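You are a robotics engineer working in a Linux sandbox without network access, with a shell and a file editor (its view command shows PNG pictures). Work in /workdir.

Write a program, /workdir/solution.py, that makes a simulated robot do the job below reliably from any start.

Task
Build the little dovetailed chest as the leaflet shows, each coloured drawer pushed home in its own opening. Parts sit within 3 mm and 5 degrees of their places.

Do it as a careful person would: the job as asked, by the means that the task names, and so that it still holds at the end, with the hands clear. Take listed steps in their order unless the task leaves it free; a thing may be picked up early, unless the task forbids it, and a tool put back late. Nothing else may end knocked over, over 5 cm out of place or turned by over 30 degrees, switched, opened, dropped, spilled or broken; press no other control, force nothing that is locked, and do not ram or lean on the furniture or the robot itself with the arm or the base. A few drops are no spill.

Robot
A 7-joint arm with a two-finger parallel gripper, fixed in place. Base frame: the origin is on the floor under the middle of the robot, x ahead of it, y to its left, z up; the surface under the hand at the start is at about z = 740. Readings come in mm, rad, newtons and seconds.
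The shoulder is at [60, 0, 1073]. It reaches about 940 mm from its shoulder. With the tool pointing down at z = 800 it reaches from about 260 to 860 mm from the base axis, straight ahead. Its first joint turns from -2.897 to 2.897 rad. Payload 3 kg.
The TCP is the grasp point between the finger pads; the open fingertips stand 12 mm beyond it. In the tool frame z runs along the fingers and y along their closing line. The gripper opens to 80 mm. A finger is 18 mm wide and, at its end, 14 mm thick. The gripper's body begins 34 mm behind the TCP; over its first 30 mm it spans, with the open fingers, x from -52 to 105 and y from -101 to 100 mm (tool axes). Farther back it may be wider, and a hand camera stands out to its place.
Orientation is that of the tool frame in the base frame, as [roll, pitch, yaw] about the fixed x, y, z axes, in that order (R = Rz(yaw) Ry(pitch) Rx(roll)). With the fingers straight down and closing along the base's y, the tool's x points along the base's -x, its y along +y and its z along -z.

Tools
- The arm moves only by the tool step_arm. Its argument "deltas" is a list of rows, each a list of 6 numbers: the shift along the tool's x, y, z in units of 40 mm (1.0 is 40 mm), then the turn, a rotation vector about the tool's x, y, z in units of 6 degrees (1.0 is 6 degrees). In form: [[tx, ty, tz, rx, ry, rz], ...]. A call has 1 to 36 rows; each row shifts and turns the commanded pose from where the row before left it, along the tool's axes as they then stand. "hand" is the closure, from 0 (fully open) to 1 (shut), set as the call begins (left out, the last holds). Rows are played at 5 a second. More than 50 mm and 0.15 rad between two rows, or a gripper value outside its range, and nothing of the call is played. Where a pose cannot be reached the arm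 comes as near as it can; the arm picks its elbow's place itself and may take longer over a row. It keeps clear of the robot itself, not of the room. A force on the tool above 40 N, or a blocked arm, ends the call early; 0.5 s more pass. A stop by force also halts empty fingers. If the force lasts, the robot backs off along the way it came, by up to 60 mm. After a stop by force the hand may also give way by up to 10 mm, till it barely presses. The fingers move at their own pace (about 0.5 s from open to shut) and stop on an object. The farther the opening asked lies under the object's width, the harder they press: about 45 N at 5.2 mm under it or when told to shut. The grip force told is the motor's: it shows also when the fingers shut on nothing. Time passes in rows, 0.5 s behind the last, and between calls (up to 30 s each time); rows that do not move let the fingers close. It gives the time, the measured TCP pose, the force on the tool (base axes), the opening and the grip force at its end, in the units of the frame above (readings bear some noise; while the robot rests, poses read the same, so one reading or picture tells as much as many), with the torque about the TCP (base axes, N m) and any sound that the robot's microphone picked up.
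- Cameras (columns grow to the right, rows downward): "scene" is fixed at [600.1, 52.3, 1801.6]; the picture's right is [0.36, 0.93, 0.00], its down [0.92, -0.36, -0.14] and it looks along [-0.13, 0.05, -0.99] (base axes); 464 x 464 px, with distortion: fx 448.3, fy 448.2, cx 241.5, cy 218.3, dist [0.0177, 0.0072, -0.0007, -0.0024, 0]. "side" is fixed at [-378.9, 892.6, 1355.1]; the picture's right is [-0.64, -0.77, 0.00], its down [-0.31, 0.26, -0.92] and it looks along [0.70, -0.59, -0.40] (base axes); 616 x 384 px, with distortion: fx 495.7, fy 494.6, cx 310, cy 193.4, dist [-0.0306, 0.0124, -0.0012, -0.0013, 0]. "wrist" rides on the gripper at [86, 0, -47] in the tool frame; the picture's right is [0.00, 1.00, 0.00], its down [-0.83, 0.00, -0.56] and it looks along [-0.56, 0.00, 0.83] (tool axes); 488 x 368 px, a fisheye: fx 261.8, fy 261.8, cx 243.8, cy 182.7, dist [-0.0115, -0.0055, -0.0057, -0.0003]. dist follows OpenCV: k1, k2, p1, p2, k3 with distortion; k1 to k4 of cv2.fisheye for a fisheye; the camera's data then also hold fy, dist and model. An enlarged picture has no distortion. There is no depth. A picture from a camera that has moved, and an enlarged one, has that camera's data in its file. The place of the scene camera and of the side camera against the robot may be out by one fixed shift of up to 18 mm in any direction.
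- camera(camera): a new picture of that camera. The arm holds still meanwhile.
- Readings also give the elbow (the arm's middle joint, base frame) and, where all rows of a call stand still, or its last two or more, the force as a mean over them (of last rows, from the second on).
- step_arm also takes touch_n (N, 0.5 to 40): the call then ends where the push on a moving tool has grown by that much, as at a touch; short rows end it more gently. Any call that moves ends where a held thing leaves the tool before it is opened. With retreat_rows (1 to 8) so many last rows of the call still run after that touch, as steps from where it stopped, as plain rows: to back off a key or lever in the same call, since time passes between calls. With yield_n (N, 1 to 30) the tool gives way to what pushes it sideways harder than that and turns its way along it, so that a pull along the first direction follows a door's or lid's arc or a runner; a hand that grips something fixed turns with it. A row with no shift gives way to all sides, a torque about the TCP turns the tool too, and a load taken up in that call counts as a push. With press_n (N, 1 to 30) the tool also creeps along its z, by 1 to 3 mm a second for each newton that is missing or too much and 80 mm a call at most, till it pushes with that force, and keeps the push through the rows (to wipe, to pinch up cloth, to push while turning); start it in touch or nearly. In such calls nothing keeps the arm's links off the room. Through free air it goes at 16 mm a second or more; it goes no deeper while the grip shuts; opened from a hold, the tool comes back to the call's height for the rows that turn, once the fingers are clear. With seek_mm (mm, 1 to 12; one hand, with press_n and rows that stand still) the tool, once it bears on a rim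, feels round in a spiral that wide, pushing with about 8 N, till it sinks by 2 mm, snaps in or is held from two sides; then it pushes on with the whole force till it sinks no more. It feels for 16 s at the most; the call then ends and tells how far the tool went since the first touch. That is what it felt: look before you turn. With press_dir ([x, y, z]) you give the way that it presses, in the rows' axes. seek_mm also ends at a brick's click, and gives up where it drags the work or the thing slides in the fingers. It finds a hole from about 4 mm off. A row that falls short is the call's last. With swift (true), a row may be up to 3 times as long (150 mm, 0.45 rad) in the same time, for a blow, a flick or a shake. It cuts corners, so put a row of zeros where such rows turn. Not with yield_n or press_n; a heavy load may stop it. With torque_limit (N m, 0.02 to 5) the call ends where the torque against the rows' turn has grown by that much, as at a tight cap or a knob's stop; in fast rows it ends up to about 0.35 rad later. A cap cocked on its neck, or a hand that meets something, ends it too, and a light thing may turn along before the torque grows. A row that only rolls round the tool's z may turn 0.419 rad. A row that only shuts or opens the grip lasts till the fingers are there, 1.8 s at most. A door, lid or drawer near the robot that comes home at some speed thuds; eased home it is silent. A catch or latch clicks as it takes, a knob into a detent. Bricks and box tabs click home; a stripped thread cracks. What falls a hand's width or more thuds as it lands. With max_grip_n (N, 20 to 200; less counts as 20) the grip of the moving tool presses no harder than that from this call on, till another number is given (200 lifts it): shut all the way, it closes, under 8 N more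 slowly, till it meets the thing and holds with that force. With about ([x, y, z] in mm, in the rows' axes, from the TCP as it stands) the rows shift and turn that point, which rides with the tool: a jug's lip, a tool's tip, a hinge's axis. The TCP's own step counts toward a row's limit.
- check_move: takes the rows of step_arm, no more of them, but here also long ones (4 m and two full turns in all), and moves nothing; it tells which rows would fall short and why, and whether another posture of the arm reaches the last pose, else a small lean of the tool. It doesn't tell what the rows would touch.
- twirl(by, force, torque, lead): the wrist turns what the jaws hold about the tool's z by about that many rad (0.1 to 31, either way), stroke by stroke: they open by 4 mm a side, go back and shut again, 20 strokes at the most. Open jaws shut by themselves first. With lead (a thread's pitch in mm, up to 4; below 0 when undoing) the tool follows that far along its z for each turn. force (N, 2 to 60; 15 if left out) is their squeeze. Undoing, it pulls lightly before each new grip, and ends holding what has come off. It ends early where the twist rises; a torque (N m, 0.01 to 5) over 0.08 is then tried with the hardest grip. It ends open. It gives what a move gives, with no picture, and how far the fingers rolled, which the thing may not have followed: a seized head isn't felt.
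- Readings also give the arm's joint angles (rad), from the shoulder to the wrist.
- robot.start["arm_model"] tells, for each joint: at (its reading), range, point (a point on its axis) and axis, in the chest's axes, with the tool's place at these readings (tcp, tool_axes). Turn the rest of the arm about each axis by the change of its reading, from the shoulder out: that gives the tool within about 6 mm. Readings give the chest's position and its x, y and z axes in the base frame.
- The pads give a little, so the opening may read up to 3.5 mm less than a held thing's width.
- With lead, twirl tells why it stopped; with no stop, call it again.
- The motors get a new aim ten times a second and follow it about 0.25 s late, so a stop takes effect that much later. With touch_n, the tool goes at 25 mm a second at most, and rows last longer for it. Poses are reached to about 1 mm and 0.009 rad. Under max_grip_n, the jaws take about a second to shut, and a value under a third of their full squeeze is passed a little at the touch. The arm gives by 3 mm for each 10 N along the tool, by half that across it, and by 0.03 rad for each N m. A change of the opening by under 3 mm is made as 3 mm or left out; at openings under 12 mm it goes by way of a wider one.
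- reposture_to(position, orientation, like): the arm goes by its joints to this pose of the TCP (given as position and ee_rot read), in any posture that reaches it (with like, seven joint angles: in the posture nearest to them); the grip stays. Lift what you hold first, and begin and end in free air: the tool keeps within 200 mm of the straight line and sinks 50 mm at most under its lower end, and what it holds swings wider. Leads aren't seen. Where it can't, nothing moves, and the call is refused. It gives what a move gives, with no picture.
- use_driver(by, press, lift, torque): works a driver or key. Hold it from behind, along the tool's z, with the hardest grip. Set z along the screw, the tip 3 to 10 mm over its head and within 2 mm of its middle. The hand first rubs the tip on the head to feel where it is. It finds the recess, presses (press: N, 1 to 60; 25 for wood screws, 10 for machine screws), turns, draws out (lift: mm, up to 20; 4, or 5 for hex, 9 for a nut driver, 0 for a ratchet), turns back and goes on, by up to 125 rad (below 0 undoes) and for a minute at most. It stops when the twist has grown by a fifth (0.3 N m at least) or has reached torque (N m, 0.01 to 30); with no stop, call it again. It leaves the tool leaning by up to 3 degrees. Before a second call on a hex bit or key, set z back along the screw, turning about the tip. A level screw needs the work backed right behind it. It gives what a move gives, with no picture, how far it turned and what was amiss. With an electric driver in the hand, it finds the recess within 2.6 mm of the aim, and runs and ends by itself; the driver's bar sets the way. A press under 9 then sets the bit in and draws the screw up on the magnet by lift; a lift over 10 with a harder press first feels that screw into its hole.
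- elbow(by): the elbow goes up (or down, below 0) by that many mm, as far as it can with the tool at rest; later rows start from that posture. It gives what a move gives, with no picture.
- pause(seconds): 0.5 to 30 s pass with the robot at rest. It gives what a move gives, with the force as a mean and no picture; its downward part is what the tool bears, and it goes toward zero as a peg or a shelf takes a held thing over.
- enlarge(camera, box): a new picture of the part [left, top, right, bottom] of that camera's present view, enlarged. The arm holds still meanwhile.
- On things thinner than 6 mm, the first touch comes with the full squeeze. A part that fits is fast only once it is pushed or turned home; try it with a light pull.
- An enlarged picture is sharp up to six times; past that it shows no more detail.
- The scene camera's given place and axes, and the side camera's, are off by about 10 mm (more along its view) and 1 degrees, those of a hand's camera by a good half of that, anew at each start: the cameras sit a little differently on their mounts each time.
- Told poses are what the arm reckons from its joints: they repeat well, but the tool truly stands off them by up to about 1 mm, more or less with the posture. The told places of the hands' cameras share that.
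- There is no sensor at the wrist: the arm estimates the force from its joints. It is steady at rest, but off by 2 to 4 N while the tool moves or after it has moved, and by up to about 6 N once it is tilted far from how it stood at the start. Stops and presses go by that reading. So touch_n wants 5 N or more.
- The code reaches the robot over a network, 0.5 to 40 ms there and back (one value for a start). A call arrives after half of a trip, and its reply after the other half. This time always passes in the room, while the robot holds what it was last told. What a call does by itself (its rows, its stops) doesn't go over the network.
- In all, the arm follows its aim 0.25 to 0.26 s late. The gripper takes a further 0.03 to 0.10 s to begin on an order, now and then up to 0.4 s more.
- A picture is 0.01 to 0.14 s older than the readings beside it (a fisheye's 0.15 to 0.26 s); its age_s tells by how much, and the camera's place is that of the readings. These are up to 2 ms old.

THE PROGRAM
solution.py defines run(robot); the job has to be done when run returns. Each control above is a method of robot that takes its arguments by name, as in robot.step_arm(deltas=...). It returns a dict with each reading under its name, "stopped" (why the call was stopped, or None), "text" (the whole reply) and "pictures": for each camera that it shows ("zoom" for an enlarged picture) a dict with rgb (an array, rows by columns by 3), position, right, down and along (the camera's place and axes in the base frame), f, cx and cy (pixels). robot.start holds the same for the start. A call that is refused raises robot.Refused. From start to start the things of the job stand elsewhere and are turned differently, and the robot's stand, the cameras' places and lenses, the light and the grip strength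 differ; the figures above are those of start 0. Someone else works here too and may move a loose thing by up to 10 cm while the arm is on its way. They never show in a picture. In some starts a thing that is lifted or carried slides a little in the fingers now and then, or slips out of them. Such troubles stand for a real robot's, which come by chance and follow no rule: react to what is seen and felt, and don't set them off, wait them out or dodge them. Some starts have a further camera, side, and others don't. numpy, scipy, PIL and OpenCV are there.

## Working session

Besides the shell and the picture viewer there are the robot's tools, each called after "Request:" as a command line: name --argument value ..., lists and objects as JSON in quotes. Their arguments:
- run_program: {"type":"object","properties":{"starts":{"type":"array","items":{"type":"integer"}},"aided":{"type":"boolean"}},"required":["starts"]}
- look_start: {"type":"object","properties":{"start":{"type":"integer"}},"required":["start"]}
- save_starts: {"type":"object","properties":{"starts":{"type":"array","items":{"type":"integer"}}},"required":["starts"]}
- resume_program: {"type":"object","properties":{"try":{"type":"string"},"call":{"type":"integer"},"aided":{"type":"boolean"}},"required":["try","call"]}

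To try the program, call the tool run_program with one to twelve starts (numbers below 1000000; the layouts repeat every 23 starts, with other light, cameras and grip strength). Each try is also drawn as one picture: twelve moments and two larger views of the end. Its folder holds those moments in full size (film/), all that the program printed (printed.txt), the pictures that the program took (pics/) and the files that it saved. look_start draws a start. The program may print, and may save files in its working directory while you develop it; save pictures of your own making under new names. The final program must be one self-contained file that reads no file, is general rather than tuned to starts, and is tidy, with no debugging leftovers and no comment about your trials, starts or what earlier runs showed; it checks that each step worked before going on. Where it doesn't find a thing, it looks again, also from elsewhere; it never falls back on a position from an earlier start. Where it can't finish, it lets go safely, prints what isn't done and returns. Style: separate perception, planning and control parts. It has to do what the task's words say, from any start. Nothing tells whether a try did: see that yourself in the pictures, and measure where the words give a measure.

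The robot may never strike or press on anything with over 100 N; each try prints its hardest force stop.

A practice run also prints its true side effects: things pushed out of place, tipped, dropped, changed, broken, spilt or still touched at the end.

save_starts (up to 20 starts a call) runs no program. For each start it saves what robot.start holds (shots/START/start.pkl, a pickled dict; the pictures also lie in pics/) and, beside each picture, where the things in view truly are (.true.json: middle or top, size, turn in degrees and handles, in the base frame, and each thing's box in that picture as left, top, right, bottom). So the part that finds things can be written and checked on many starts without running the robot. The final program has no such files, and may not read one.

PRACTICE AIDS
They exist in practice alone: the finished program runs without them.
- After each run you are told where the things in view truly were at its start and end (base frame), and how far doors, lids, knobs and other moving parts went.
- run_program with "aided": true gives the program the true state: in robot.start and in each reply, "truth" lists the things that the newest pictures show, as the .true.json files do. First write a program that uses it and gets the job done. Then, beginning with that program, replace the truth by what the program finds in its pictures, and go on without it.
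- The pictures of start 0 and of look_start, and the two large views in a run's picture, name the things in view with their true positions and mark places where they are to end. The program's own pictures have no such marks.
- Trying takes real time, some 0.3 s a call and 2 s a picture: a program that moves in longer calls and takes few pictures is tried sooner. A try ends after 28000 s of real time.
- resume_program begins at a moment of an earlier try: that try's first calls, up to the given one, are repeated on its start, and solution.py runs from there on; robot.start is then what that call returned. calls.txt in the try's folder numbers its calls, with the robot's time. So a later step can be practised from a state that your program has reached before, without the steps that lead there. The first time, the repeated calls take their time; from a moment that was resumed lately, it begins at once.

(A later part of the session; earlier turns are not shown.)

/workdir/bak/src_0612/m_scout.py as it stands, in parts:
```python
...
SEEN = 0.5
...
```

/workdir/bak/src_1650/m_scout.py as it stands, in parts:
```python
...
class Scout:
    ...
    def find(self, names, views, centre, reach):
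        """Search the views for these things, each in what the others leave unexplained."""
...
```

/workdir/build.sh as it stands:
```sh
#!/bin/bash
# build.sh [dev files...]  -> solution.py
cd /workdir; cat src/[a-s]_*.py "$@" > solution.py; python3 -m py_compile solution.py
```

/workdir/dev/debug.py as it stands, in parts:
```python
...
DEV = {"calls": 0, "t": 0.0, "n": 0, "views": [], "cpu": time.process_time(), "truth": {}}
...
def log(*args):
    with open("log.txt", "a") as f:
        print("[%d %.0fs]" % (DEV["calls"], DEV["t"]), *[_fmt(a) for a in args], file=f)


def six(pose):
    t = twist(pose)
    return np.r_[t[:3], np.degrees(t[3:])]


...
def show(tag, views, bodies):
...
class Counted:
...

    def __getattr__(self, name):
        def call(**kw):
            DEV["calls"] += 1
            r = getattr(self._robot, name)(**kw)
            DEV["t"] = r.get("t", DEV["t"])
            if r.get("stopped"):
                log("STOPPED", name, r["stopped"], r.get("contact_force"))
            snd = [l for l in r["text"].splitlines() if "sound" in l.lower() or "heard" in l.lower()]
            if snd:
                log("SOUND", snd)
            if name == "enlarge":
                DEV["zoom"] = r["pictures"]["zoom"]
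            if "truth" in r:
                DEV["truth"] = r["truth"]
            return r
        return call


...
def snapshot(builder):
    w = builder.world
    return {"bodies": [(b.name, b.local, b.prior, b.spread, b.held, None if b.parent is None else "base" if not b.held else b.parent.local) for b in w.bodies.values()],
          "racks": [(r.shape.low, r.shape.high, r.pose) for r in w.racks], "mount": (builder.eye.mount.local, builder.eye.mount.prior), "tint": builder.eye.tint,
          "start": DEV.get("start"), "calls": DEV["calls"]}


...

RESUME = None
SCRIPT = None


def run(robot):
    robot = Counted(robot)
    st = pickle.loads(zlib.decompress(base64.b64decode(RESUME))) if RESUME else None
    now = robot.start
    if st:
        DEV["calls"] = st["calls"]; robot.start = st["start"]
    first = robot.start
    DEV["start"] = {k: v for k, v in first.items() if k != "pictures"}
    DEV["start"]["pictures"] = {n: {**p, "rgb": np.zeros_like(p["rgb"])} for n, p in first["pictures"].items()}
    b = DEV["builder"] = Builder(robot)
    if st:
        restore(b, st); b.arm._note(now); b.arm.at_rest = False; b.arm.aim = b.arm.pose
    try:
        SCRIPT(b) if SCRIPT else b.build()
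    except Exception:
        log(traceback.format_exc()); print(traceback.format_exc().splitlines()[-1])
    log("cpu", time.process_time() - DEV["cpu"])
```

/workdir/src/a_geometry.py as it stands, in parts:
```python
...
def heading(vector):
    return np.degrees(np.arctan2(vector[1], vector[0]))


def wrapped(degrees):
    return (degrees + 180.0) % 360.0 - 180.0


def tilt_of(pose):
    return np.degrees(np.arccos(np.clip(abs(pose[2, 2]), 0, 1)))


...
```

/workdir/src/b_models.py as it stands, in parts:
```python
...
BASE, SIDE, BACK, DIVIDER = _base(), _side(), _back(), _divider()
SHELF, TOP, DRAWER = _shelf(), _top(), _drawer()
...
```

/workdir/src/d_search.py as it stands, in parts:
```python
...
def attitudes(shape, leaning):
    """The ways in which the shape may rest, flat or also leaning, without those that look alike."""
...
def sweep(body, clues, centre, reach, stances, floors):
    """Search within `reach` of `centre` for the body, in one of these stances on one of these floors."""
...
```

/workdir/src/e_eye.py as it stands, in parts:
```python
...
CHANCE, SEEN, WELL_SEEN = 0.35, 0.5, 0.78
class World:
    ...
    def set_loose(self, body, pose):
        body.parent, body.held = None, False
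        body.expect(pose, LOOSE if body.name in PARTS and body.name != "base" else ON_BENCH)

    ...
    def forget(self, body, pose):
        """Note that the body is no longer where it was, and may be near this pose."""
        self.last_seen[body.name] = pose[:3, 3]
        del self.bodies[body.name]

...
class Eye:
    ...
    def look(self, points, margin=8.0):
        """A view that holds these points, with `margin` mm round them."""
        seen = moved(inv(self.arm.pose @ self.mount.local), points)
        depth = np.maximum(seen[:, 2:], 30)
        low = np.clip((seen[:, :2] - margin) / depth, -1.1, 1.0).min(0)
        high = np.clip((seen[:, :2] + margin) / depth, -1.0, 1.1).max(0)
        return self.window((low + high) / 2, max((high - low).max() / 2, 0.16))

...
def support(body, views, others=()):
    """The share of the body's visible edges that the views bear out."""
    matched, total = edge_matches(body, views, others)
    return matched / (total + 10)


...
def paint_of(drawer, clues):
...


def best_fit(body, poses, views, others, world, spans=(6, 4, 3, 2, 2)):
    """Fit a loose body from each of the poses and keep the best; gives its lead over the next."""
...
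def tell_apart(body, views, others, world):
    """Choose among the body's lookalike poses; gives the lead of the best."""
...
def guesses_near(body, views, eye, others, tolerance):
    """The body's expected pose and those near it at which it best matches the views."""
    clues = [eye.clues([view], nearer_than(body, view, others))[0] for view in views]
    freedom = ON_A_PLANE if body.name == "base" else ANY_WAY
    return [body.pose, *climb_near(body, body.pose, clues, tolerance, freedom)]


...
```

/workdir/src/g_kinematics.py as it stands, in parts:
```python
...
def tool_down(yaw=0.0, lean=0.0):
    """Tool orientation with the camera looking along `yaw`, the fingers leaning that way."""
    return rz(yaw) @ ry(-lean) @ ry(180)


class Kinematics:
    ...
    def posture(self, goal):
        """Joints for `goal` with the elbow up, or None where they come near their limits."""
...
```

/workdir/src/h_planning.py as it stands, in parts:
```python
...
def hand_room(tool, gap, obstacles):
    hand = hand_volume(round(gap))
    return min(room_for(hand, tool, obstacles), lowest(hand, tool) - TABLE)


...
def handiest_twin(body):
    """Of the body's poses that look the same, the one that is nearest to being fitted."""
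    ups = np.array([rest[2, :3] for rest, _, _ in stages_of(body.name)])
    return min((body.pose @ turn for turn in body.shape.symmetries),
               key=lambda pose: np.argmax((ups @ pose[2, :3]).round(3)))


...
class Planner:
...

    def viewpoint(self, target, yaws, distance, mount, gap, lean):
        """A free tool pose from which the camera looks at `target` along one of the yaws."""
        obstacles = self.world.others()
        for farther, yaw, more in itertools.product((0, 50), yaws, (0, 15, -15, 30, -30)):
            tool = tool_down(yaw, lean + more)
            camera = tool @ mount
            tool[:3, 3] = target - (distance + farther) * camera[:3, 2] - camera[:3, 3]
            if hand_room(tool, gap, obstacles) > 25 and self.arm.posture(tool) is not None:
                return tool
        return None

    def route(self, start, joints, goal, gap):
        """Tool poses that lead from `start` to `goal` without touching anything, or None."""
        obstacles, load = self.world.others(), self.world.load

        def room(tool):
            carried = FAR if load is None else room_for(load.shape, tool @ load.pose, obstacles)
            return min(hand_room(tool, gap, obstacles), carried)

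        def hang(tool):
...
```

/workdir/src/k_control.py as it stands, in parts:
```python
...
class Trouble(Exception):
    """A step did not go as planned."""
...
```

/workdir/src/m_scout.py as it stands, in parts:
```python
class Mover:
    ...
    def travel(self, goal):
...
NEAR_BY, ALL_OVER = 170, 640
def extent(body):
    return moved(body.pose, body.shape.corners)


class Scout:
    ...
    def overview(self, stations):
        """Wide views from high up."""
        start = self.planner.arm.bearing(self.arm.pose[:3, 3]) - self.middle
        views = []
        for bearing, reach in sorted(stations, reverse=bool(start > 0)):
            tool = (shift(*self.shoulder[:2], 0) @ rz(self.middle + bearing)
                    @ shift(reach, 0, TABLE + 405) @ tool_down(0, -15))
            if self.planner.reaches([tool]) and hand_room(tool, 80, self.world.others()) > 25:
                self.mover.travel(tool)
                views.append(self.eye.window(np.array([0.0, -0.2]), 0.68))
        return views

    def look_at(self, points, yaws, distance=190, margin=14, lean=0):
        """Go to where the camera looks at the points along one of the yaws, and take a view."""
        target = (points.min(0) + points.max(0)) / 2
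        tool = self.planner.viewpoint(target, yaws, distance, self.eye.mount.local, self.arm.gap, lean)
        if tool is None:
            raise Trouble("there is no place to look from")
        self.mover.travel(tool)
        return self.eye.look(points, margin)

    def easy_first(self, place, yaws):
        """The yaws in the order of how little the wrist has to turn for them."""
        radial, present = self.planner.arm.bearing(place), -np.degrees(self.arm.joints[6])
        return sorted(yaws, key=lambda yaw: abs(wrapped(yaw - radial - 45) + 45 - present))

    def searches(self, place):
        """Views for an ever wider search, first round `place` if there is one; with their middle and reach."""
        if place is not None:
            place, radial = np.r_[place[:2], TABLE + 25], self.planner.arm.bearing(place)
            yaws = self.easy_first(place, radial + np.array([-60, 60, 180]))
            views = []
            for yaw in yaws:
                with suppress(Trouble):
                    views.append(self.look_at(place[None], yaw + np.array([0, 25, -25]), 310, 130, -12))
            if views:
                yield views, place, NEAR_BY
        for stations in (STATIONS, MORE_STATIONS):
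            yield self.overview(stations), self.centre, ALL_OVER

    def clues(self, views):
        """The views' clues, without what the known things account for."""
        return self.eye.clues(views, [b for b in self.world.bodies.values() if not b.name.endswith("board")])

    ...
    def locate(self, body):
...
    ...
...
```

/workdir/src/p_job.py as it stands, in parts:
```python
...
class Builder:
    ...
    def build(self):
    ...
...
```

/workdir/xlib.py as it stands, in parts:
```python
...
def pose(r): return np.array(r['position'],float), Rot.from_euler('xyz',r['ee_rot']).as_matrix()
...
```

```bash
            found += [(score, body, pose) for pose, score in zip(poses, scores)]
        placed = []
        for _, body, pose in sorted(found, key=lambda entry: -entry[0]):
            if body not in placed and all(gap_between(pose, other.pose)[0] > 40 for other in placed):
                world.set_loose(body, pose)
                world.bodies[body.name] = body
                placed.append(body)

    def survey(self):
        """Find the base, how the camera sits on the hand, and then everything else."""
        world = self.world
        self.mover.rise(360)
        for stations in (STATIONS, MORE_STATIONS, STATIONS):
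            world.bodies.clear()
            views = self.overview(stations)
            self.eye.tint = bench_tint(views)
            self.find_upright(["leaflet"], views)
            self.find_upright(["base"], views)
            if "base" in world.bodies and self.calibrate_on_base(views):
                break
        else:
            raise Trouble("the base was not made out")
        for group in SEARCH_ORDER:
            self.find_upright(group, views)
        fit_edges(views, world.loose, (), (4, 3, 2, 2))
        show("survey", views, world.others())  #dev
        for body in sorted(world.loose, key=lambda body: self.planner.arm.bearing(body.pose[:3, 3])):
            world.set_loose(body, body.pose)
            with suppress(Trouble):
                self.locate(body)
        self.find_missing()
        for body in world.loose:
            world.add_rack(body)

    def calibrate_on_base(self, far_views):
        base, mount = self.world["base"], self.eye.mount
        mount.local, radial = mount.prior, self.planner.arm.bearing(base.pose[:3, 3])
        near = []
        for yaw, distance, lean in CALIBRATION_VIEWS:
            with suppress(Trouble):
                near.append(self.look_at(extent(base), radial + yaw + np.array([0, 20, -20]), distance, 25, lean))
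        return calibrate(self.eye, self.world, near, far_views)

    # ---------------------------------------------------------------- loose parts

    def locate(self, body):
        """Look closely at a loose part and correct its pose; gives the views."""
        world, place, views = self.world, body.pose[:3, 3], []
        broad = heading(body.pose[:, 0 if body.shape in (SIDE, DIVIDER, SHELF) else 1])
        yaws = [broad + way + slant for way in (0, 180) for slant in (25, -25, 50, -50)]
        others = world.others(body)
        for enough in (1.0 if body.shape is SIDE or tilt_of(body.pose) > 10 else 0.65, SEEN, SEEN):
            views.append(self.look_at(extent(body), self.easy_first(place, yaws)))
            taken = heading(-self.arm.pose[:, 0])
            yaws = [yaw for yaw in yaws if abs(wrapped(yaw - taken)) > (110 if len(views) == 1 else 10)]
            best_fit(body, guesses_near(body, views, self.eye, others, 5), views, others, world)
            lead = tell_apart(body, views, others, world)
            shares = [support(body, [view], others) for view in views]
            log("locate", body.name, shares, lead, six(body.pose))  #dev
            show("locate " + body.name, views[-1:], [body])  #dev
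            if shares[-1] > enough or max(shares) < CHANCE:
                break
        painted = body.shape is not DRAWER or paint_of(body, self.eye.clues(views)) in (body.name, None)
        if shares[-1] < SEEN or not painted:
            world.forget(body, frame(place))
            raise Trouble(f"the {body.name} is not where it was")
        world.set_loose(body, handiest_twin(body))
        return views

    def candidates(self, body, views, centre, reach):
        """Poses at which the views may show a missing part, the likeliest first."""
        world, clues, floor = self.world, self.clues(views), TABLE + 0.6 * BOARD_THICKNESS
        found = [sweep(body, clues, centre, reach, attitudes(body.shape, False), [floor])]
        if reach <= NEAR_BY:
            found.append(sweep(body, clues, centre, reach, attitudes(body.shape, True), [floor + 3]))
            joint, seat = JOINTS[body.shape], PARTS[body.name][1]
            seats = np.array([world["base"].pose @ joint.out(out) @ seat for out in np.arange(0, joint.depth, 2)])
            found.append(climb(body, seats, self.eye.clues(views), 2.0, ANY_WAY))
        poses = np.array([pose for poses, _ in found for pose in poses])
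        scores = np.array([score for _, scores in found for score in scores])
        log("candidates", body.name, [list(scores[:2]) for _, scores in found])  #dev
        return distinct(poses, scores, body.shape, 3, 25)[0] if len(poses) else []

    def seek(self, name):
        """Look for a missing part: first near where it was, then all over the bench."""
        world, body = self.world, Body(name, PARTS[name][0], np.eye(4))
        for views, centre, reach in self.searches(world.last_seen.get(name)):
            for other in world.loose if reach <= NEAR_BY else ():
                if is_gone(other, views, world.others(other)):
                    world.forget(other, other.pose)
            for pose in self.candidates(body, views, centre, reach):
                world.set_loose(body, pose)
                world.bodies[name] = body
                show("seek", views, [body])  #dev
                with suppress(Trouble):
                    self.locate(body)
                    return
                world.bodies.pop(name, None)
            world.last_seen[name] = centre if reach <= NEAR_BY else None
        raise Trouble(f"the {name} was not found")

    def find_missing(self):
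        """See to it that the place of every part is known."""
        world = self.world
        for _ in range(2):
            for name in PARTS:
                if name not in world.bodies:
                    self.seek(name)
        if len(world.bodies.keys() & PARTS.keys()) < len(PARTS):
            raise Trouble("not all the parts were found")
        # The sides are alike; which is the right one follows from the way up that it stands.
        sides = sorted((body for body in world.loose if body.shape is SIDE), key=lambda side: -side.pose[2, 2])
        for side, name in zip(sides, ("right side", "left side")) if len(sides) == 2 else ():
            side.name, world.bodies[name] = name, side

    # ---------------------------------------------------------------- the chest

    def face_chest(self, turn=0):
        """A view of the chest from the front, or turned so far from it."""
        world = self.world
        yaws = heading(world["base"].pose[:, 1]) + turn + np.array([0, 20, -20, 40, -40, 70, -70, 110, -110])
        points = moved(world["base"].pose, [(x, y, z) for x in (-72, 72) for y in (-70, 30) for z in (0, 105)])
        return self.look_at(np.vstack([points, *(extent(part) for part in world.chest)]), yaws, 215, 8, 10)

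    def check_chest(self):
        """Look the chest over, search for it if it has gone, and forget the parts that have left it."""
        world, base = self.world, self.world["base"]
        searches = self.searches(base.pose[:3, 3])
        for _ in range(4):
            views = [self.face_chest(turn) for turn in (-25, 25)]
            share = follow_chest(views, self.eye, world, [base.pose @ turn for turn in BASE.lookalikes])
            log("check chest", share, six(base.pose))  #dev
            show("chest", views, world.chest)  #dev
            if share > SEEN or support(base, views, world.chest) > SEEN:
                for part in world.chest[1:]:
                    if is_gone(part, views, world.chest):
                        world.forget(part, part.pose)
                return
            views, centre, reach = next(searches, (None,) * 3)
            if views:
                poses, _ = sweep(carcase_of(world), self.eye.clues(views, world.loose), centre, reach,
                                 [np.eye(4)], [TABLE])
                if len(poses):
                    world.set_loose(base, on_bench(BASE, poses[0]))
        raise Trouble("the chest was not found")
P
python3 - <<'P'
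p='/workdir/src/a_geometry.py';s=open(p).read()
s=s.replace("from dataclasses","from contextlib import suppress\nfrom dataclasses");open(p,'w').write(s)
p='/workdir/src/e_eye.py';s=open(p).read()
a=s.index('def paint_of');b=s.index('def best_fit')
s=s[:a]+'''def paint_of(drawer, clues):
    """The colour of the drawer's front, or None if no colour stands out."""
    scores = {name: likeness(Body(name, DRAWER, drawer.pose), drawer.pose[None], clues, 1.0)[0] for name in DRAWERS}
    log("  paint", list(scores.values()))  #dev
    best = max(scores, key=scores.get)
    return best if scores[best] > 1.3 * min(scores.values()) else None


'''+s[b:]
open(p,'w').write(s)
P
cat > src/p_job.py <<'P'


# ======================================================================================
# The job
# ======================================================================================

NEAR = 2.5
PROBE = 3.0
PUSH_PROBE = 7.0
# Where, across its way, a part is tried in turn at the mouth of its joint.
HOPS = ((0, 0), (0, 0), (0.7, 0), (-0.7, 0), (0, 0.7), (0, -0.7), (0, 0))
# How far from its place a part may seem and count as home.
HOME = 1.5
PATIENCE = 10


class Handler:
    """Picks parts up and sets them down."""

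    def __init__(self, mover, eye, scout, world):
        self.mover, self.eye, self.scout, self.world = mover, eye, scout, world
        self.arm, self.planner = mover.arm, mover.planner
        self.grasp = None

    def held_grasp(self):
        """The grasp as it is now, with any slide in the fingers."""
        return replace(self.grasp, tool=inv(self.world.load.pose))

    def grip(self, body, grasp, view):
        """Close the fingers on the body from the place of the view; gives its pose in them."""
        arm, tool = self.arm, view.told(body.pose @ grasp.tool)
        arm.reach([backed(tool, 24)], step=24)
        if grasp.tight:
            arm.line_up(backed(tool, 14), np.array([[0, -40, 12.0], [0, 40, 12.0]]), tool[:3, :3].T * [[1], [5], [1]])
        arm.reach([tool], step=6, touch_n=10)
        arm.clasp()
        log("grip", body.name, arm.gap, arm.force)  #dev
        self.grasp = grasp
        if not grasp.width - 5.5 < arm.gap < grasp.width + 1.5:
            self.let_go()
            raise Trouble(f"the fingers missed the {body.name}")
        # Closing lines the part up with the pads, but does not move it along them.
        return untwist(twist(inv(arm.pose) @ tool) * [1, 0, 1, 0, 1, 0]) @ inv(grasp.tool)

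    def let_go(self, body=None):
        """Open the fingers and leave; upwards, where they open too little to be sure not to brush the body."""
        arm = self.arm
        arm.fingers(self.grasp.opening)
        if self.grasp.tight and body is not None:
            arm.glide([lifted(arm.pose, max(0.0, extent(body)[:, 2].max() + 20 - arm.pose[2, 3]))], step=6)
        arm.glide([backed(arm.pose)], step=15, rest=2)

    def pick(self, body, grasp, views):
        world = self.world
        self.arm.fingers(grasp.opening)
        self.mover.travel(backed(body.pose @ grasp.tool))
        view, others, before = self.eye.look(extent(body)), world.others(body), body.pose
        fit_edges([*views, view], [body], others)
        share = support(body, [view], others)
        log("hover", body.name, share, gap_between(before, body.pose))  #dev
        show("hover " + body.name, [view], [body])  #dev
        if share < CHANCE:
            world.set_loose(body, before)
            raise Trouble(f"the {body.name} does not look as it did")
        if grasp.low:
            world.set_loose(body, settled(body.shape, body.pose))
        world.set_held(body, self.grip(body, grasp, view))
        self.arm.reach([lifted(self.arm.pose, 30)], step=10)

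    def set_down(self, pose):
        """Stand the held part on the bench at this pose."""
        arm, body = self.arm, self.world.load
        self.mover.travel(lifted(pose @ inv(body.pose), STANDOFF))
        view = self.eye.look(moved(arm.pose @ body.pose, body.shape.corners))
        share = follow_load([view], self.eye, self.world, may_slide=True)
        log("set down", share, six(body.parent.local))  #dev
        show("setdown", [view], [body])  #dev
        tool = pose @ inv(body.pose)
        arm.reach([lifted(tool, STANDOFF)], step=10)
        if arm.glide([lifted(tool, 5)], step=10, touch_n=12):
            arm.relearn_aim()
            arm.glide([lifted(tool, -1.5)], step=2, rest=1, touch_n=12)
        log("landed", arm.force, six(inv(tool) @ arm.pose))  #dev
        self.world.set_loose(body, arm.pose @ body.pose)
        self.let_go(body)

    def fetch(self, body):
        """Pick the part up so that it can be fitted, first turning it over or freeing it if need be.

        Gives False, with empty fingers, if the part proves to be in its joint already.
        """
        world, planner = self.world, self.planner
        for _ in range(7):
            views = self.scout.locate(body)
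            local = in_joint(body.name, inv(world["base"].pose) @ body.pose, -2)
            if local is not None:
                world.set_seated(body)
                body.local = local
                return False
            world.set_loose(body, settled(body.shape, body.pose) if tilt_of(body.pose) > 45 else body.pose)
            if grasp := planner.grasp_for(body, self.arm.joints):
                log("grasp", body.name, grasp.cost, grasp.tool[:3, 3], tilt_of(grasp.tool))  #dev
                self.pick(body, grasp, views)
                return True
            if staging := planner.staging_for(body):
                part, (grasp, pose) = body, staging
            elif clearing := planner.clearing_for(body):
                part, grasp, pose = clearing
                views = self.scout.locate(part)
            else:
                break
            log("stage", part.name, grasp.width, grasp.tool[:3, 3], tilt_of(part.pose @ grasp.tool), six(pose))  #dev
            self.pick(part, grasp, views)
            self.set_down(pose)
        raise Trouble(f"the {body.name} cannot be gripped")

    def put_away(self):
        """Draw the held part out of its joint, if it is there, and set it down on the bench."""
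        arm, body, base = self.arm, self.world.load, self.world["base"].pose
        joint, seat = JOINTS[body.shape], PARTS[body.name][1]
        local = in_joint(body.name, inv(base) @ arm.pose @ body.pose, STANDOFF)
        if local is not None:
            distance = joint.depth + STANDOFF - joint.distance_out(local, seat)
            arm.nudge(-distance * base[:3, :3] @ joint.way, step=4.0)
        arm.glide([lifted(arm.pose, 20)], step=10, rest=2)
        for stance, _, _ in stages_of(body.name):
            grasp = self.held_grasp()
            if has_room(stance, grasp, (), 6.0):
                if parking := self.planner.parking_for(body, [grasp], stance, [base[:3, 3]]):
                    return self.set_down(parking[1])
        raise Trouble(f"there is no place to set the {body.name} down")

    def empty_hand(self):
        """After a trouble: end with the fingers open and clear of everything."""
        arm, world = self.arm, self.world
        with suppress(Trouble):
            arm.glide([], rest=2)
        if world.load and not arm.has_dropped:
            self.put_away()
            return
        if world.load:
            world.forget(world.load, arm.pose @ world.load.pose)
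        if arm.held_width and not arm.has_dropped:
            self.let_go()
        else:
            arm.held_width = 0.0
            arm.glide([backed(arm.pose, 30)], step=15)
        self.mover.rise(200)
        arm.fingers(80)


class Fitter:
    """Puts parts into the chest, and moves the chest to where there is room for that."""

    def __init__(self, handler):
        self.handler, self.arm, self.mover, self.planner = handler, handler.arm, handler.mover, handler.planner
        self.eye, self.scout, self.world = handler.eye, handler.scout, handler.world

    # ---------------------------------------------------------------- watching

    def watch_chest(self, close_up=None, pushes=(), may_slide=False):
        """Look at the chest and the held part from where the hand is, and correct their poses."""
        world, load = self.world, self.world.load
        points = [extent(part) for part in world.chest]
        points += [moved(self.arm.pose @ load.pose, load.shape.corners)] if load else []
        views = [self.eye.look(np.vstack(points), 8)]
        if close_up is not None:
            views.append(self.eye.look(close_up, 12))
            views[1].tool = views[0].tool
        held = follow_load(views, self.eye, world, may_slide) if load else 0  #dev
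        share = follow_chest(views, self.eye, world, pushes)
        log("watch", share, held, six(world["base"].pose)[[0, 1, 2, 5]], six(load.parent.local) if load else "")  #dev
        show("watch", views, world.chest + ([load] if load else []))  #dev
        if share < 0.42:
            raise Trouble("the chest does not look as it should")
        for part in world.chest[1:]:
            if part.name not in DRAWERS:
                part.prior = blend(PARTS[part.name][1], part.local, 0.6)
        return views

    def aim(self, pushes=(), may_slide=False):
        """Look at the held part and at the mouth of its joint."""
        body, base = self.world.load, self.world["base"]
        joint, seat = JOINTS[body.shape], PARTS[body.name][1]
        mouth = moved(base.pose @ joint.out(joint.depth), seat[:3, 3] + joint.tips)
        corners = moved(self.arm.pose @ body.pose, body.shape.corners)
        return self.watch_chest(np.vstack([mouth, corners]), pushes, may_slide)[0]

    def pushed_poses(self, body, distance):
        """Where the chest may be after a push on this part's place by up to this distance."""
        x = PARTS[body.name][1][0, 3]
        return [self.world["base"].pose @ about((x, -46, 0), shift(0, part * distance) @ rz(part * turn))
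                for part in (0.5, 1.0) for turn in {0.0, distance * x / 70}]

    def tool_for(self, view, out, aside=(0, 0, 0)):
        """The tool pose that holds the part `out` mm from home, and so far aside."""
        body = self.world.load
        place = frame(aside) @ JOINTS[body.shape].out(out) @ seat_of(body.name, self.world)
        return view.told(self.world["base"].pose @ place @ inv(body.pose))

    def still_out(self, view):
        """How far each of the held part's leading tips is from home."""
        body = self.world.load
        joint, seat = JOINTS[body.shape], PARTS[body.name][1]
        tips = seat[:3, 3] + joint.tips
        return (tips - moved(inv(self.world["base"].pose) @ view.pose_of(body) @ inv(seat), tips)) @ joint.way

    # ---------------------------------------------------------------- inserting

    def approach(self):
        """Carry the held part to just before its joint."""
        world, body = self.world, self.world.load
        joint, seat = JOINTS[body.shape], PARTS[body.name][1]
        self.mover.travel(world["base"].pose @ joint.out(joint.depth + STANDOFF) @ seat @ inv(body.pose))
        view = self.aim(may_slide=True)
        self.check_grasp()
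        self.arm.reach([self.tool_for(view, joint.depth + STANDOFF)], step=10)
        self.arm.reach([self.tool_for(view, joint.depth + 2 * NEAR)], step=10, touch_n=12)

    def check_grasp(self):
        """Make sure that a part that has slid in the fingers can still be fitted as it is held."""
        world, handler = self.world, self.handler
        grasp = handler.held_grasp()
        if max(gap_between(grasp.tool, handler.grasp.tool)) > 3:
            log("slid", six(inv(handler.grasp.tool) @ grasp.tool))  #dev
            if not self.planner.can_insert(world.load.name, grasp, world["base"].pose, world.others(*world.chest)):
                raise Trouble(f"the {world.load.name} has slid in the fingers")
            handler.grasp = grasp

    def enter(self):
        """Bring the held part's leading edge into its joint."""
        arm, body = self.arm, self.world.load
        joint, seat = JOINTS[body.shape], PARTS[body.name][1]
        probe = PROBE if joint.way == DOWN else PUSH_PROBE
        for hop in HOPS:
            view = self.aim(may_slide=True)
            self.check_grasp()
            axes = self.world["base"].pose[:3, :3]
            way, tips = axes @ joint.way, moved(body.pose @ inv(seat), seat[:3, 3] + joint.tips)
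            goal = self.tool_for(view, joint.depth + NEAR, (*hop, 0) if joint.way == DOWN else (hop[0], 0, hop[1]))
            arm.line_up(goal, tips, (axes / np.where(joint.way, 1.0, 0.3)).T)
            start, aim = arm.pose, arm.aim
            arm.nudge((NEAR + probe) * way, step=1.5, rest=2)
            short = NEAR + probe - (arm.pose - start)[:3, 3] @ way
            log("probe", hop, short, ((moved(arm.pose, tips) - moved(goal, tips)) @ axes).ravel(), arm.force @ axes)  #dev
            # Feeling round would turn the long back panel in the fingers.
            if joint.way == DOWN and short > 1.4 and body.shape is not BACK:
                arm.glide([], rest=3, press_n=8, seek_mm=2.5, press_dir=(way @ arm.pose[:3, :3]).tolist())
            view = self.aim(self.pushed_poses(body, probe) if joint.way == INWARD else ())
            log("entered", joint.depth - self.still_out(view))  #dev
            if self.still_out(view).max() < joint.depth - probe / 2:
                return view
            arm.glide([frame(-NEAR * way) @ aim], step=4.0)
        raise Trouble(f"the {body.name} does not go in")

    def slide_home(self, view):
        """Move the entered part on as far as the hand can take it, and let go of it."""
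        arm, world, body = self.arm, self.world, self.world.load
        joint, pressed = JOINTS[body.shape], False
        short = release_gap(body.name, self.handler.grasp) or 0.0
        for _ in range(8):
            left = self.still_out(view).mean() - short
            log("slide", left, arm.force)  #dev
            if left < (HOME if pressed else 0.3):
                world.set_seated(body)
                body.local = joint.out(short) @ body.local
                self.handler.let_go()
                return
            pressed = left < 40
            stroke = left + 1.2 if pressed else 35
            # The joint guides the part, so the view may only correct its way a little.
            straight = frame(stroke * world["base"].pose[:3, :3] @ joint.way) @ arm.pose
            goal = self.tool_for(view, short + left - stroke)
            excess = max(np.divide(gap_between(straight, goal), (1.2, 0.8)))
            arrived = arm.glide([blend(straight, goal, 1 / max(excess, 1))], step=4.0, rest=2, touch_n=12)
            view = self.aim(may_slide=not arrived)
        raise Trouble(f"the {body.name} does not go home")

    def inspect(self, body, views=None, pushes=()):
        """Look at a part that sits in the chest; gives how far it is from home."""
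        world, joint, seat = self.world, JOINTS[body.shape], PARTS[body.name][1]
        along = abs(np.array(joint.way))
        body.expect(body.local, np.add(SEATED, np.r_[2.0 * along, 1.0 * (1 - along)]))
        views = self.watch_chest(extent(body), pushes)
        out = joint.distance_out(body.local, seat)
        log("inspect", body.name, six(inv(seat) @ body.local))  #dev
        body.expect(body.local if out > HOME else seat, SEATED)
        if is_gone(body, views, world.chest):
            raise Trouble(f"the {body.name} is not in its place")
        return out

    def settle(self, body):
        """Make sure that a part that is in its joint is all the way home."""
        out = self.inspect(body)
        for _ in range(4):
            if out < HOME:
                return
            if body.shape is DRAWER:
                self.push_drawer(body)
            else:
                self.regrip(body)
            self.scout.face_chest()
            out = self.inspect(body, pushes=self.pushed_poses(body, 2.0))
        raise Trouble(f"the {body.name} is not home")

    def regrip(self, body):
        """Take hold of a part that is not all the way in, and move it on."""
        grasp = self.planner.grasp_for(body, self.arm.joints)
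        if grasp is None:
            raise Trouble(f"the {body.name} cannot be gripped")
        self.arm.fingers(grasp.opening)
        self.mover.travel(backed(body.pose @ grasp.tool))
        self.world.set_held(body, self.handler.grip(body, grasp, self.watch_chest()[0]))
        self.slide_home(self.aim())

    def push_drawer(self, body):
        """Push a drawer in by its knob."""
        world, arm = self.world, self.arm
        base, seat = world["base"].pose, PARTS[body.name][1]
        tool = self.planner.push_for(body.name, base, world.others(*world.chest))
        if tool is None:
            raise Trouble(f"the {body.name} drawer cannot be reached")
        arm.fingers(0)
        self.mover.travel(base @ shift(0, body.local[1, 3] - seat[1, 3] - 10, 0) @ tool)
        arm.glide([base @ shift(0, 1.8, 0) @ tool], step=4.0, rest=1, touch_n=15)
        log("pushed", arm.force, six(inv(base @ tool) @ arm.pose))  #dev
        reached = inv(base) @ arm.pose
        body.local = shift(0, min(0.0, (reached - tool)[1, 3]), 0) @ seat
        arm.glide([base @ shift(0, -25, 0) @ reached, base @ shift(0, -45, 30) @ reached], step=20)
        arm.fingers(80)

    # ---------------------------------------------------------------- moving the chest

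    def handle_for(self, way):
        """A part of the chest, and the grasp of it that takes the chest along most of the way."""
        world, planner, obstacles = self.world, self.planner, self.world.others(*self.world.chest)
        handle = world["top"] if world["top"] in world.chest else world.chest[1]
        best, count = None, 0
        for grasp in grasps_of(handle.shape):
            if count < len(way) and grasp.cost <= 2 and planner.can_pick(handle, grasp, world.others(handle)):
                reached = planner.run_length([pose @ handle.local @ grasp.tool for pose in way], grasp.opening, obstacles)
                best, count = (grasp, reached) if reached > count else (best, count)
        if count < min(2, len(way)):
            raise Trouble("the chest cannot be moved")
        return handle, best, count

    def move_chest(self, way):
        """Slide the chest along the bench by a part that sits in it."""
        world, arm, base = self.world, self.arm, self.world["base"]
        while way:
            handle, grasp, count = self.handle_for(way)
            log("move chest", len(way), count)  #dev
            arm.fingers(grasp.opening)
            self.mover.travel(backed(handle.pose @ grasp.tool))
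            self.handler.grip(handle, grasp, self.watch_chest()[0])
            hold = inv(base.pose) @ arm.pose
            try:
                arm.glide([lifted(pose @ hold, 0.8) for pose in way[:count]], step=20, rest=2)
            finally:
                world.set_loose(base, on_bench(BASE, arm.pose @ inv(hold)))
            self.handler.let_go()
            self.watch_chest(pushes=[base.pose])
            way = way[count - 1:] if count < len(way) else []


class Builder:
    """Fits the parts in the leaflet's order, and starts a step afresh when it goes wrong."""

    def __init__(self, robot):
        self.arm, self.world = Arm(robot), World()
        self.planner = Planner(Kinematics(robot.start), self.world)
        self.eye = Eye(robot, self.arm)
        self.mover = Mover(self.arm, self.planner)
        self.scout = Scout(robot, self.mover, self.eye, self.world)
        self.handler = Handler(self.mover, self.eye, self.scout, self.world)
        self.fitter = Fitter(self.handler)
        self.done, self.sited = {"base"}, False

    def still_to_do(self):
        return [name for name in PARTS if name not in self.done]

    def next_parts(self):
        """The parts still to do; of the two sides, the one that is easier to fit comes first."""
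        world, todo = self.world, self.still_to_do()
        if len(world.chest) == 1:
            grasps = [self.planner.grasp_for(world[name], self.arm.joints) for name in todo[:2]]
            if grasps[0] is None or (grasps[1] is not None and grasps[1].cost < grasps[0].cost):
                todo[:2] = todo[1::-1]
        return sorted(todo, key=lambda name: world[name] not in world.chest)

    def make_room(self, todo):
        """Once the chest has a side to hold it by, move it to where the parts can be fitted."""
        if len(self.world.chest) > 1 and not (self.sited and self.planner.can_fit_here(todo[0])):
            way = self.planner.way_to_site(todo)
            log("site", way and six(way[-1]))  #dev
            self.fitter.move_chest(way)
            self.sited = True

    def fit_next(self):
        world, fitter = self.world, self.fitter
        self.scout.find_missing()
        todo = self.next_parts()
        body = world[todo[0]]
        if body not in world.chest:
            self.make_room(todo)
            if body.name in ("shelf", "red"):
                self.scout.check_chest()
            if self.handler.fetch(body):
                fitter.approach()
                fitter.slide_home(fitter.enter())
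            else:
                self.scout.face_chest()
        else:
            self.scout.face_chest()
        fitter.settle(body)
        self.done.add(body.name)

    def review(self):
        """Look the chest over; what has left it or come out of it is to be done again."""
        self.scout.check_chest()
        self.done &= {part.name for part in self.world.chest}

    def build(self):
        troubles, shaken = Counter(), False
        if not self.world.bodies:
            self.scout.survey()
        while todo := self.still_to_do():
            checkpoint(self)  #dev
            try:
                if shaken:
                    self.handler.empty_hand()
                    self.review()
                shaken = False
                self.fit_next()
                if not self.still_to_do():
                    self.review()
            except Trouble as trouble:
                log("TROUBLE", trouble)  #dev
                shaken, troubles[todo[0]] = True, troubles[todo[0]] + 1
                if troubles[todo[0]] > PATIENCE:
                    raise

    def finish(self):
        """End with empty, open fingers, high over the bench."""
        for _ in range(3):
            with suppress(Trouble):
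                self.handler.empty_hand()
                break
        with suppress(Trouble):
            self.mover.rise(250)


def run(robot):
    builder = Builder(robot)
    try:
        builder.build()
        print("The chest is built and its drawers are home.")
    except Trouble as trouble:
        print(f"Gave up: {trouble}. Not done: {', '.join(builder.still_to_do()) or 'the last check'}.")
    builder.finish()
P
python3 - <<'P'
p='/workdir/src/p_job.py';s=open(p).read()
s=s.replace('''        held = follow_load(views, self.eye, world, may_slide) if load else 0  #dev
''','''        if load:
            follow_load(views, self.eye, world, may_slide)
        held = support(load, views, world.others()) if load else 0  #dev
''').replace("def inspect(self, body, views=None, pushes=()):","def inspect(self, body, pushes=()):")
open(p,'w').write(s)
P
./build.sh dev/debug.py && python3 -m pyflakes solution.py 2>&1 | head
```

```text
python3.13: No module named pyflakes
```

```bash
cd /workdir && cat > dev/ed.py <<'P'
def edit(p,pairs):
    s=open('/workdir/'+p).read()
    for a,b in pairs:
        assert s.count(a)==1,(p,a,s.count(a))
        s=s.replace(a,b)
    open('/workdir/'+p,'w').write(s)
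def between(p,a,b,new):
    s=open('/workdir/'+p).read();i=s.index(a);j=s.index(b,i) if b else len(s)
    open('/workdir/'+p,'w').write(s[:i]+new+s[j:])
P
python3 - <<'P'
exec(open('dev/ed.py').read())
edit('src/m_scout.py',[
('''        """Go to where the camera looks at the points along one of the yaws, and take a view."""
        target = (points.min(0) + points.max(0)) / 2
        tool = self.planner.viewpoint(target, yaws, distance, self.eye.mount.local, self.arm.gap, lean)
        if tool is None:
            raise Trouble("there is no place to look from")
        self.mover.travel(tool)
        return self.eye.look(points, margin)
''','''        """Take a view of the points along one of the yaws; gives a list of it, empty if none can be had."""
        arm, target = self.arm, (points.min(0) + points.max(0)) / 2
        for tool in self.planner.viewpoints(target, yaws, distance, self.eye.mount.local, arm.gap, lean):
            if self.planner.route(arm.pose, arm.joints, tool, arm.gap):
                self.mover.travel(tool)
                return [self.eye.look(points, margin)]
        return []
'''),
('''            yaws = self.easy_first(place, radial + np.array([-60, 60, 180]))
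            views = []
            for yaw in yaws:
                with suppress(Trouble):
                    views.append(self.look_at(place[None], yaw + np.array([0, 25, -25]), 310, 130, -12))
''','''            views = []
            for yaw in self.easy_first(place, radial + np.array([-60, 60, 180])):
                views += self.look_at(place[None], yaw + np.array([0, 25, -25]), 310, 160, -12)
'''),
('''            with suppress(Trouble):
                near.append(self.look_at(extent(base), radial + yaw + np.array([0, 20, -20]), distance, 25, lean))
''','''            near += self.look_at(extent(base), radial + yaw + np.array([0, 20, -20]), distance, 25, lean)
'''),
('''            with suppress(Trouble):
                self.locate(body)
        self.find_missing()''','''            self.locate(body)
        self.find_missing()'''),
('''                with suppress(Trouble):
                    self.locate(body)
                    return
                world.bodies.pop(name, None)
''','''                if self.locate(body):
                    return
'''),
('''attitudes(body.shape, False), [floor])]
        if reach <= NEAR_BY:
''','''attitudes(body.shape, False), [floor])]
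        if reach <= NEAR_BY:
            found.append(sweep(body, clues, centre, reach, attitudes(body.shape, False), [floor + 22]))
'''),
('''        return self.look_at(np.vstack([points, *(extent(part) for part in world.chest)]), yaws, 215, 8, 10)
''','''        views = self.look_at(np.vstack([points, *(extent(part) for part in world.chest)]), yaws, 215, 8, 10)
        if not views:
            raise Trouble("there is no place to look at the chest from")
        return views[0]
'''),
])
between('src/m_scout.py','    def locate(self, body):','    def candidates','''    def locate(self, body):
        """Look closely at a loose part and correct its pose; gives the views.

        If the part is not there, it is forgotten and there are no views.
        """
        world, before, others, views, shares = self.world, body.pose, self.world.others(body), [], [0.0]
        broad = heading(body.pose[:, 0 if body.shape in (SIDE, DIVIDER, SHELF) else 1])
        yaws = [broad + way + slant for way in (0, 180) for slant in (25, -25, 50, -50)]
        for enough in (1.0 if body.shape is SIDE or tilt_of(body.pose) > 10 else 0.65, SEEN, SEEN):
            taken = self.look_at(extent(body), self.easy_first(before[:3, 3], yaws))
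            if not taken:
                break
            views += taken
            last = heading(-self.arm.pose[:, 0])
            yaws = [yaw for yaw in yaws if abs(wrapped(yaw - last)) > 10]
            yaws = [yaw for yaw in yaws if abs(wrapped(yaw - last)) > 105] or yaws
            best_fit(body, guesses_near(body, views, self.eye, others, 5), views, others, world)
            lead = tell_apart(body, views, others, world)  #dev tell_apart(body, views, others, world)
            shares = [support(body, [view], others) for view in views]
            log("locate", body.name, shares, lead, six(body.pose))  #dev
            show("locate " + body.name, views[-1:], [body])  #dev
            if shares[-1] > enough or max(shares) < CHANCE:
                break
        if (max(shares) < SEEN or shares[-1] < CHANCE
                or (body.shape is DRAWER and paint_of(body, self.eye.clues(views)) not in (body.name, None))):
            world.forget(body, before)
            return []
        world.set_loose(body, handiest_twin(body))
        return views

''')
between('src/h_planning.py','    def viewpoint(self','    def route(','''    def viewpoints(self, target, yaws, distance, mount, gap, lean):
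        """Free tool poses from which the camera looks at `target` along one of the yaws."""
        obstacles = self.world.others()
        for farther, yaw, more in itertools.product((0, 50), yaws, (0, 15, -15, 30, -30)):
            tool = tool_down(yaw, lean + more)
            camera = tool @ mount
            tool[:3, 3] = target - (distance + farther) * camera[:3, 2] - camera[:3, 3]
            if hand_room(tool, gap, obstacles) > 25 and self.arm.posture(tool) is not None:
                yield tool

''')
edit('src/p_job.py',[
('''            views = self.scout.locate(body)
            local''','''            views = self.find(body)
            local'''),
('''                views = self.scout.locate(part)
''','''                views = self.find(part)
'''),
('''    def fetch(self, body):''','''    def find(self, body):
        views = self.scout.locate(body)
        if not views:
            raise Trouble(f"the {body.name} is not where it was")
        return views

    def fetch(self, body):'''),
])
edit('dev/debug.py',[
('''            DEV["calls"] += 1
            r = getattr(self._robot, name)(**kw)
''','''            r = self.sabotage(kw) if name == "step_arm" else None
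            if r is None:
                DEV["calls"] += 1
                r = getattr(self._robot, name)(**kw)
'''),
('''    def __getattr__(self, name):
''','''    def sabotage(self, kw):
        b = DEV.get("builder")
        load = b and b.world.load
        if not load:
            self.__dict__["left"] = None
            return None
        if self.__dict__.get("left") is None:
            self.left = 10 ** 6
            key = load.name.split()[-1]
            if DROPS.get(key, 0) > self.__dict__.setdefault("rng", np.random.default_rng(SEED + int(abs(self.start["position"][0] * 1000 + self.start["position"][1] * 10)))).random():
                DROPS[key] -= 1
                self.left = int(self.rng.integers(*ROWS))
        rows = kw["deltas"]
        moving = sum(any(abs(x) > 1e-9 for x in r) for r in rows)
        if self.left >= moving or len(kw) > 1:
            self.left -= moving
            return None
        k = max(self.left, 0); self.left = 10 ** 6
        if k:
            DEV["calls"] += 1; self._robot.step_arm(deltas=rows[:k])
        DEV["calls"] += 2
        self._robot.step_arm(deltas=rows[k:k + 2], hand=float(np.clip(1 - (b.arm.gap + 8) / 80, 0, 1)))
        r = dict(self._robot.step_arm(deltas=[[0] * 6], hand=1.0))
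        r["stopped"] = "injected drop"
        log("INJECT", load.name, r["position"], r["finger_gap"])
        return r

    def __getattr__(self, name):
'''),
('''RESUME = None
''','''RESUME = None
DROPS, SEED, ROWS = {}, 0, (3, 13)
'''),
('''b.arm.aim = b.arm.pose
''','''b.arm.aim = b.arm.pose
        b.done = {p.name for p in b.world.chest}; b.sited = len(b.done) > 2; b.world.last_seen = st.get("last_seen", {})
'''),
('''"calls": DEV["calls"]}''','''"calls": DEV["calls"], "last_seen": w.last_seen}'''),
('''        SCRIPT(b) if SCRIPT else b.build()
''','''        SCRIPT(b) if SCRIPT else b.build()
        b.finish()
'''),
])
P
./build.sh dev/debug.py; echo ok
```

```text
ok
```

Request:
run_program --starts '[10,1]'

```text
start 10: the program ran to its end; ended at 989 s after 547 calls; force stops 0; side effects: none; picture: runs/024_start10/film.png
truly, at the start (base frame, mm): chest base middle [590.0, -219.0, 753.0], turned -27.0 degrees; chest side middle [866.0, 52.0, 803.0], turned 40.0 degrees; chest side middle [817.0, 11.0, 803.0], turned -140.0 degrees; chest back panel middle [769.0, 90.0, 791.0], turned -140.0 degrees; chest divider middle [620.0, 79.0, 772.0], turned -140.0 degrees; chest shelf middle [748.0, 219.0, 772.0], turned 24.0 degrees; chest top middle [746.0, -93.0, 768.0], turned 119.0 degrees; red brad drawer middle [367.0, -451.0, 769.0], turned 172.0 degrees; yellow brad drawer middle [264.0, -193.0, 766.0], turned 126.0 degrees; blue brad drawer middle [210.0, -360.0, 766.0], turned 14.0 degrees; green brad drawer middle [428.0, -330.0, 769.0], turned -135.0 degrees
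truly, at the end (base frame, mm): chest base middle [561.0, -132.0, 753.0], turned 2.0 degrees; chest side middle [494.0, -134.0, 806.0], turned -178.0 degrees; chest side middle [627.0, -129.0, 806.0], turned 2.0 degrees; chest back panel middle [559.0, -92.0, 806.0], turned -178.0 degrees; chest divider middle [561.0, -137.0, 782.0], turned -178.0 degrees; chest shelf middle [560.0, -136.0, 824.0], turned 2.0 degrees; chest top middle [561.0, -132.0, 863.0], turned 2.0 degrees; red brad drawer middle [530.0, -144.0, 784.0], turned 2.0 degrees; yellow brad drawer middle [264.0, -193.0, 766.0], turned 126.0 degrees; blue brad drawer middle [210.0, -360.0, 766.0], turned 14.0 degrees; green brad drawer middle [428.0, -330.0, 769.0], turned -135.0 degrees; drawer board middle [344.0, -320.0, 745.0], turned -135.0 degrees
<run_path>.Trouble: the arm fell short

start 1: the program ran to its end; ended at 1714 s after 992 calls; force stops 0; side effects: chest blue on the floor; picture: runs/024_start1/film.png
truly, at the start (base frame, mm): chest base middle [524.0, 181.0, 753.0], turned -25.0 degrees; chest side middle [608.0, 521.0, 803.0], turned 84.0 degrees; chest side middle [601.0, 457.0, 803.0], turned -96.0 degrees; chest back panel middle [511.0, 482.0, 791.0], turned -96.0 degrees; chest divider middle [412.0, 371.0, 772.0], turned -96.0 degrees; chest shelf middle [424.0, 579.0, 771.0], turned -40.0 degrees; chest top middle [562.0, 363.0, 768.0], turned -6.0 degrees; red brad drawer middle [635.0, -110.0, 769.0], turned -101.0 degrees; yellow brad drawer middle [391.0, 13.0, 769.0], turned -173.0 degrees; blue brad drawer middle [393.0, -103.0, 769.0], turned -45.0 degrees; green brad drawer middle [630.0, 3.0, 769.0], turned 50.0 degrees; drawer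 board middle [505.0, -51.0, 745.0], turned -89.0 degrees; carcase board middle [509.0, 437.0, 751.0], turned -96.0 degrees
truly, at the end (base frame, mm): chest base middle [524.0, 182.0, 753.0], turned 79.0 degrees; chest side middle [511.0, 117.0, 806.0], turned -101.0 degrees; chest side middle [535.0, 247.0, 806.0], turned 80.0 degrees; chest back panel middle [485.0, 189.0, 806.0], turned -101.0 degrees; chest divider middle [529.0, 181.0, 782.0], turned -101.0 degrees; chest shelf middle [528.0, 181.0, 824.0], turned -101.0 degrees; chest top middle [524.0, 182.0, 863.0], turned -101.0 degrees; red brad drawer middle [529.0, 149.0, 784.0], turned 79.0 degrees; yellow brad drawer middle [540.0, 210.0, 784.0], turned 79.0 degrees; blue brad drawer middle [337.0, -107.0, 28.0], turned 118.0 degrees; green brad drawer middle [630.0, 3.0, 769.0], turned 50.0 degrees; drawer board middle [505.0, -51.0, 745.0], turned -89.0 degrees
<run_path>.Trouble: the blue was not found
```

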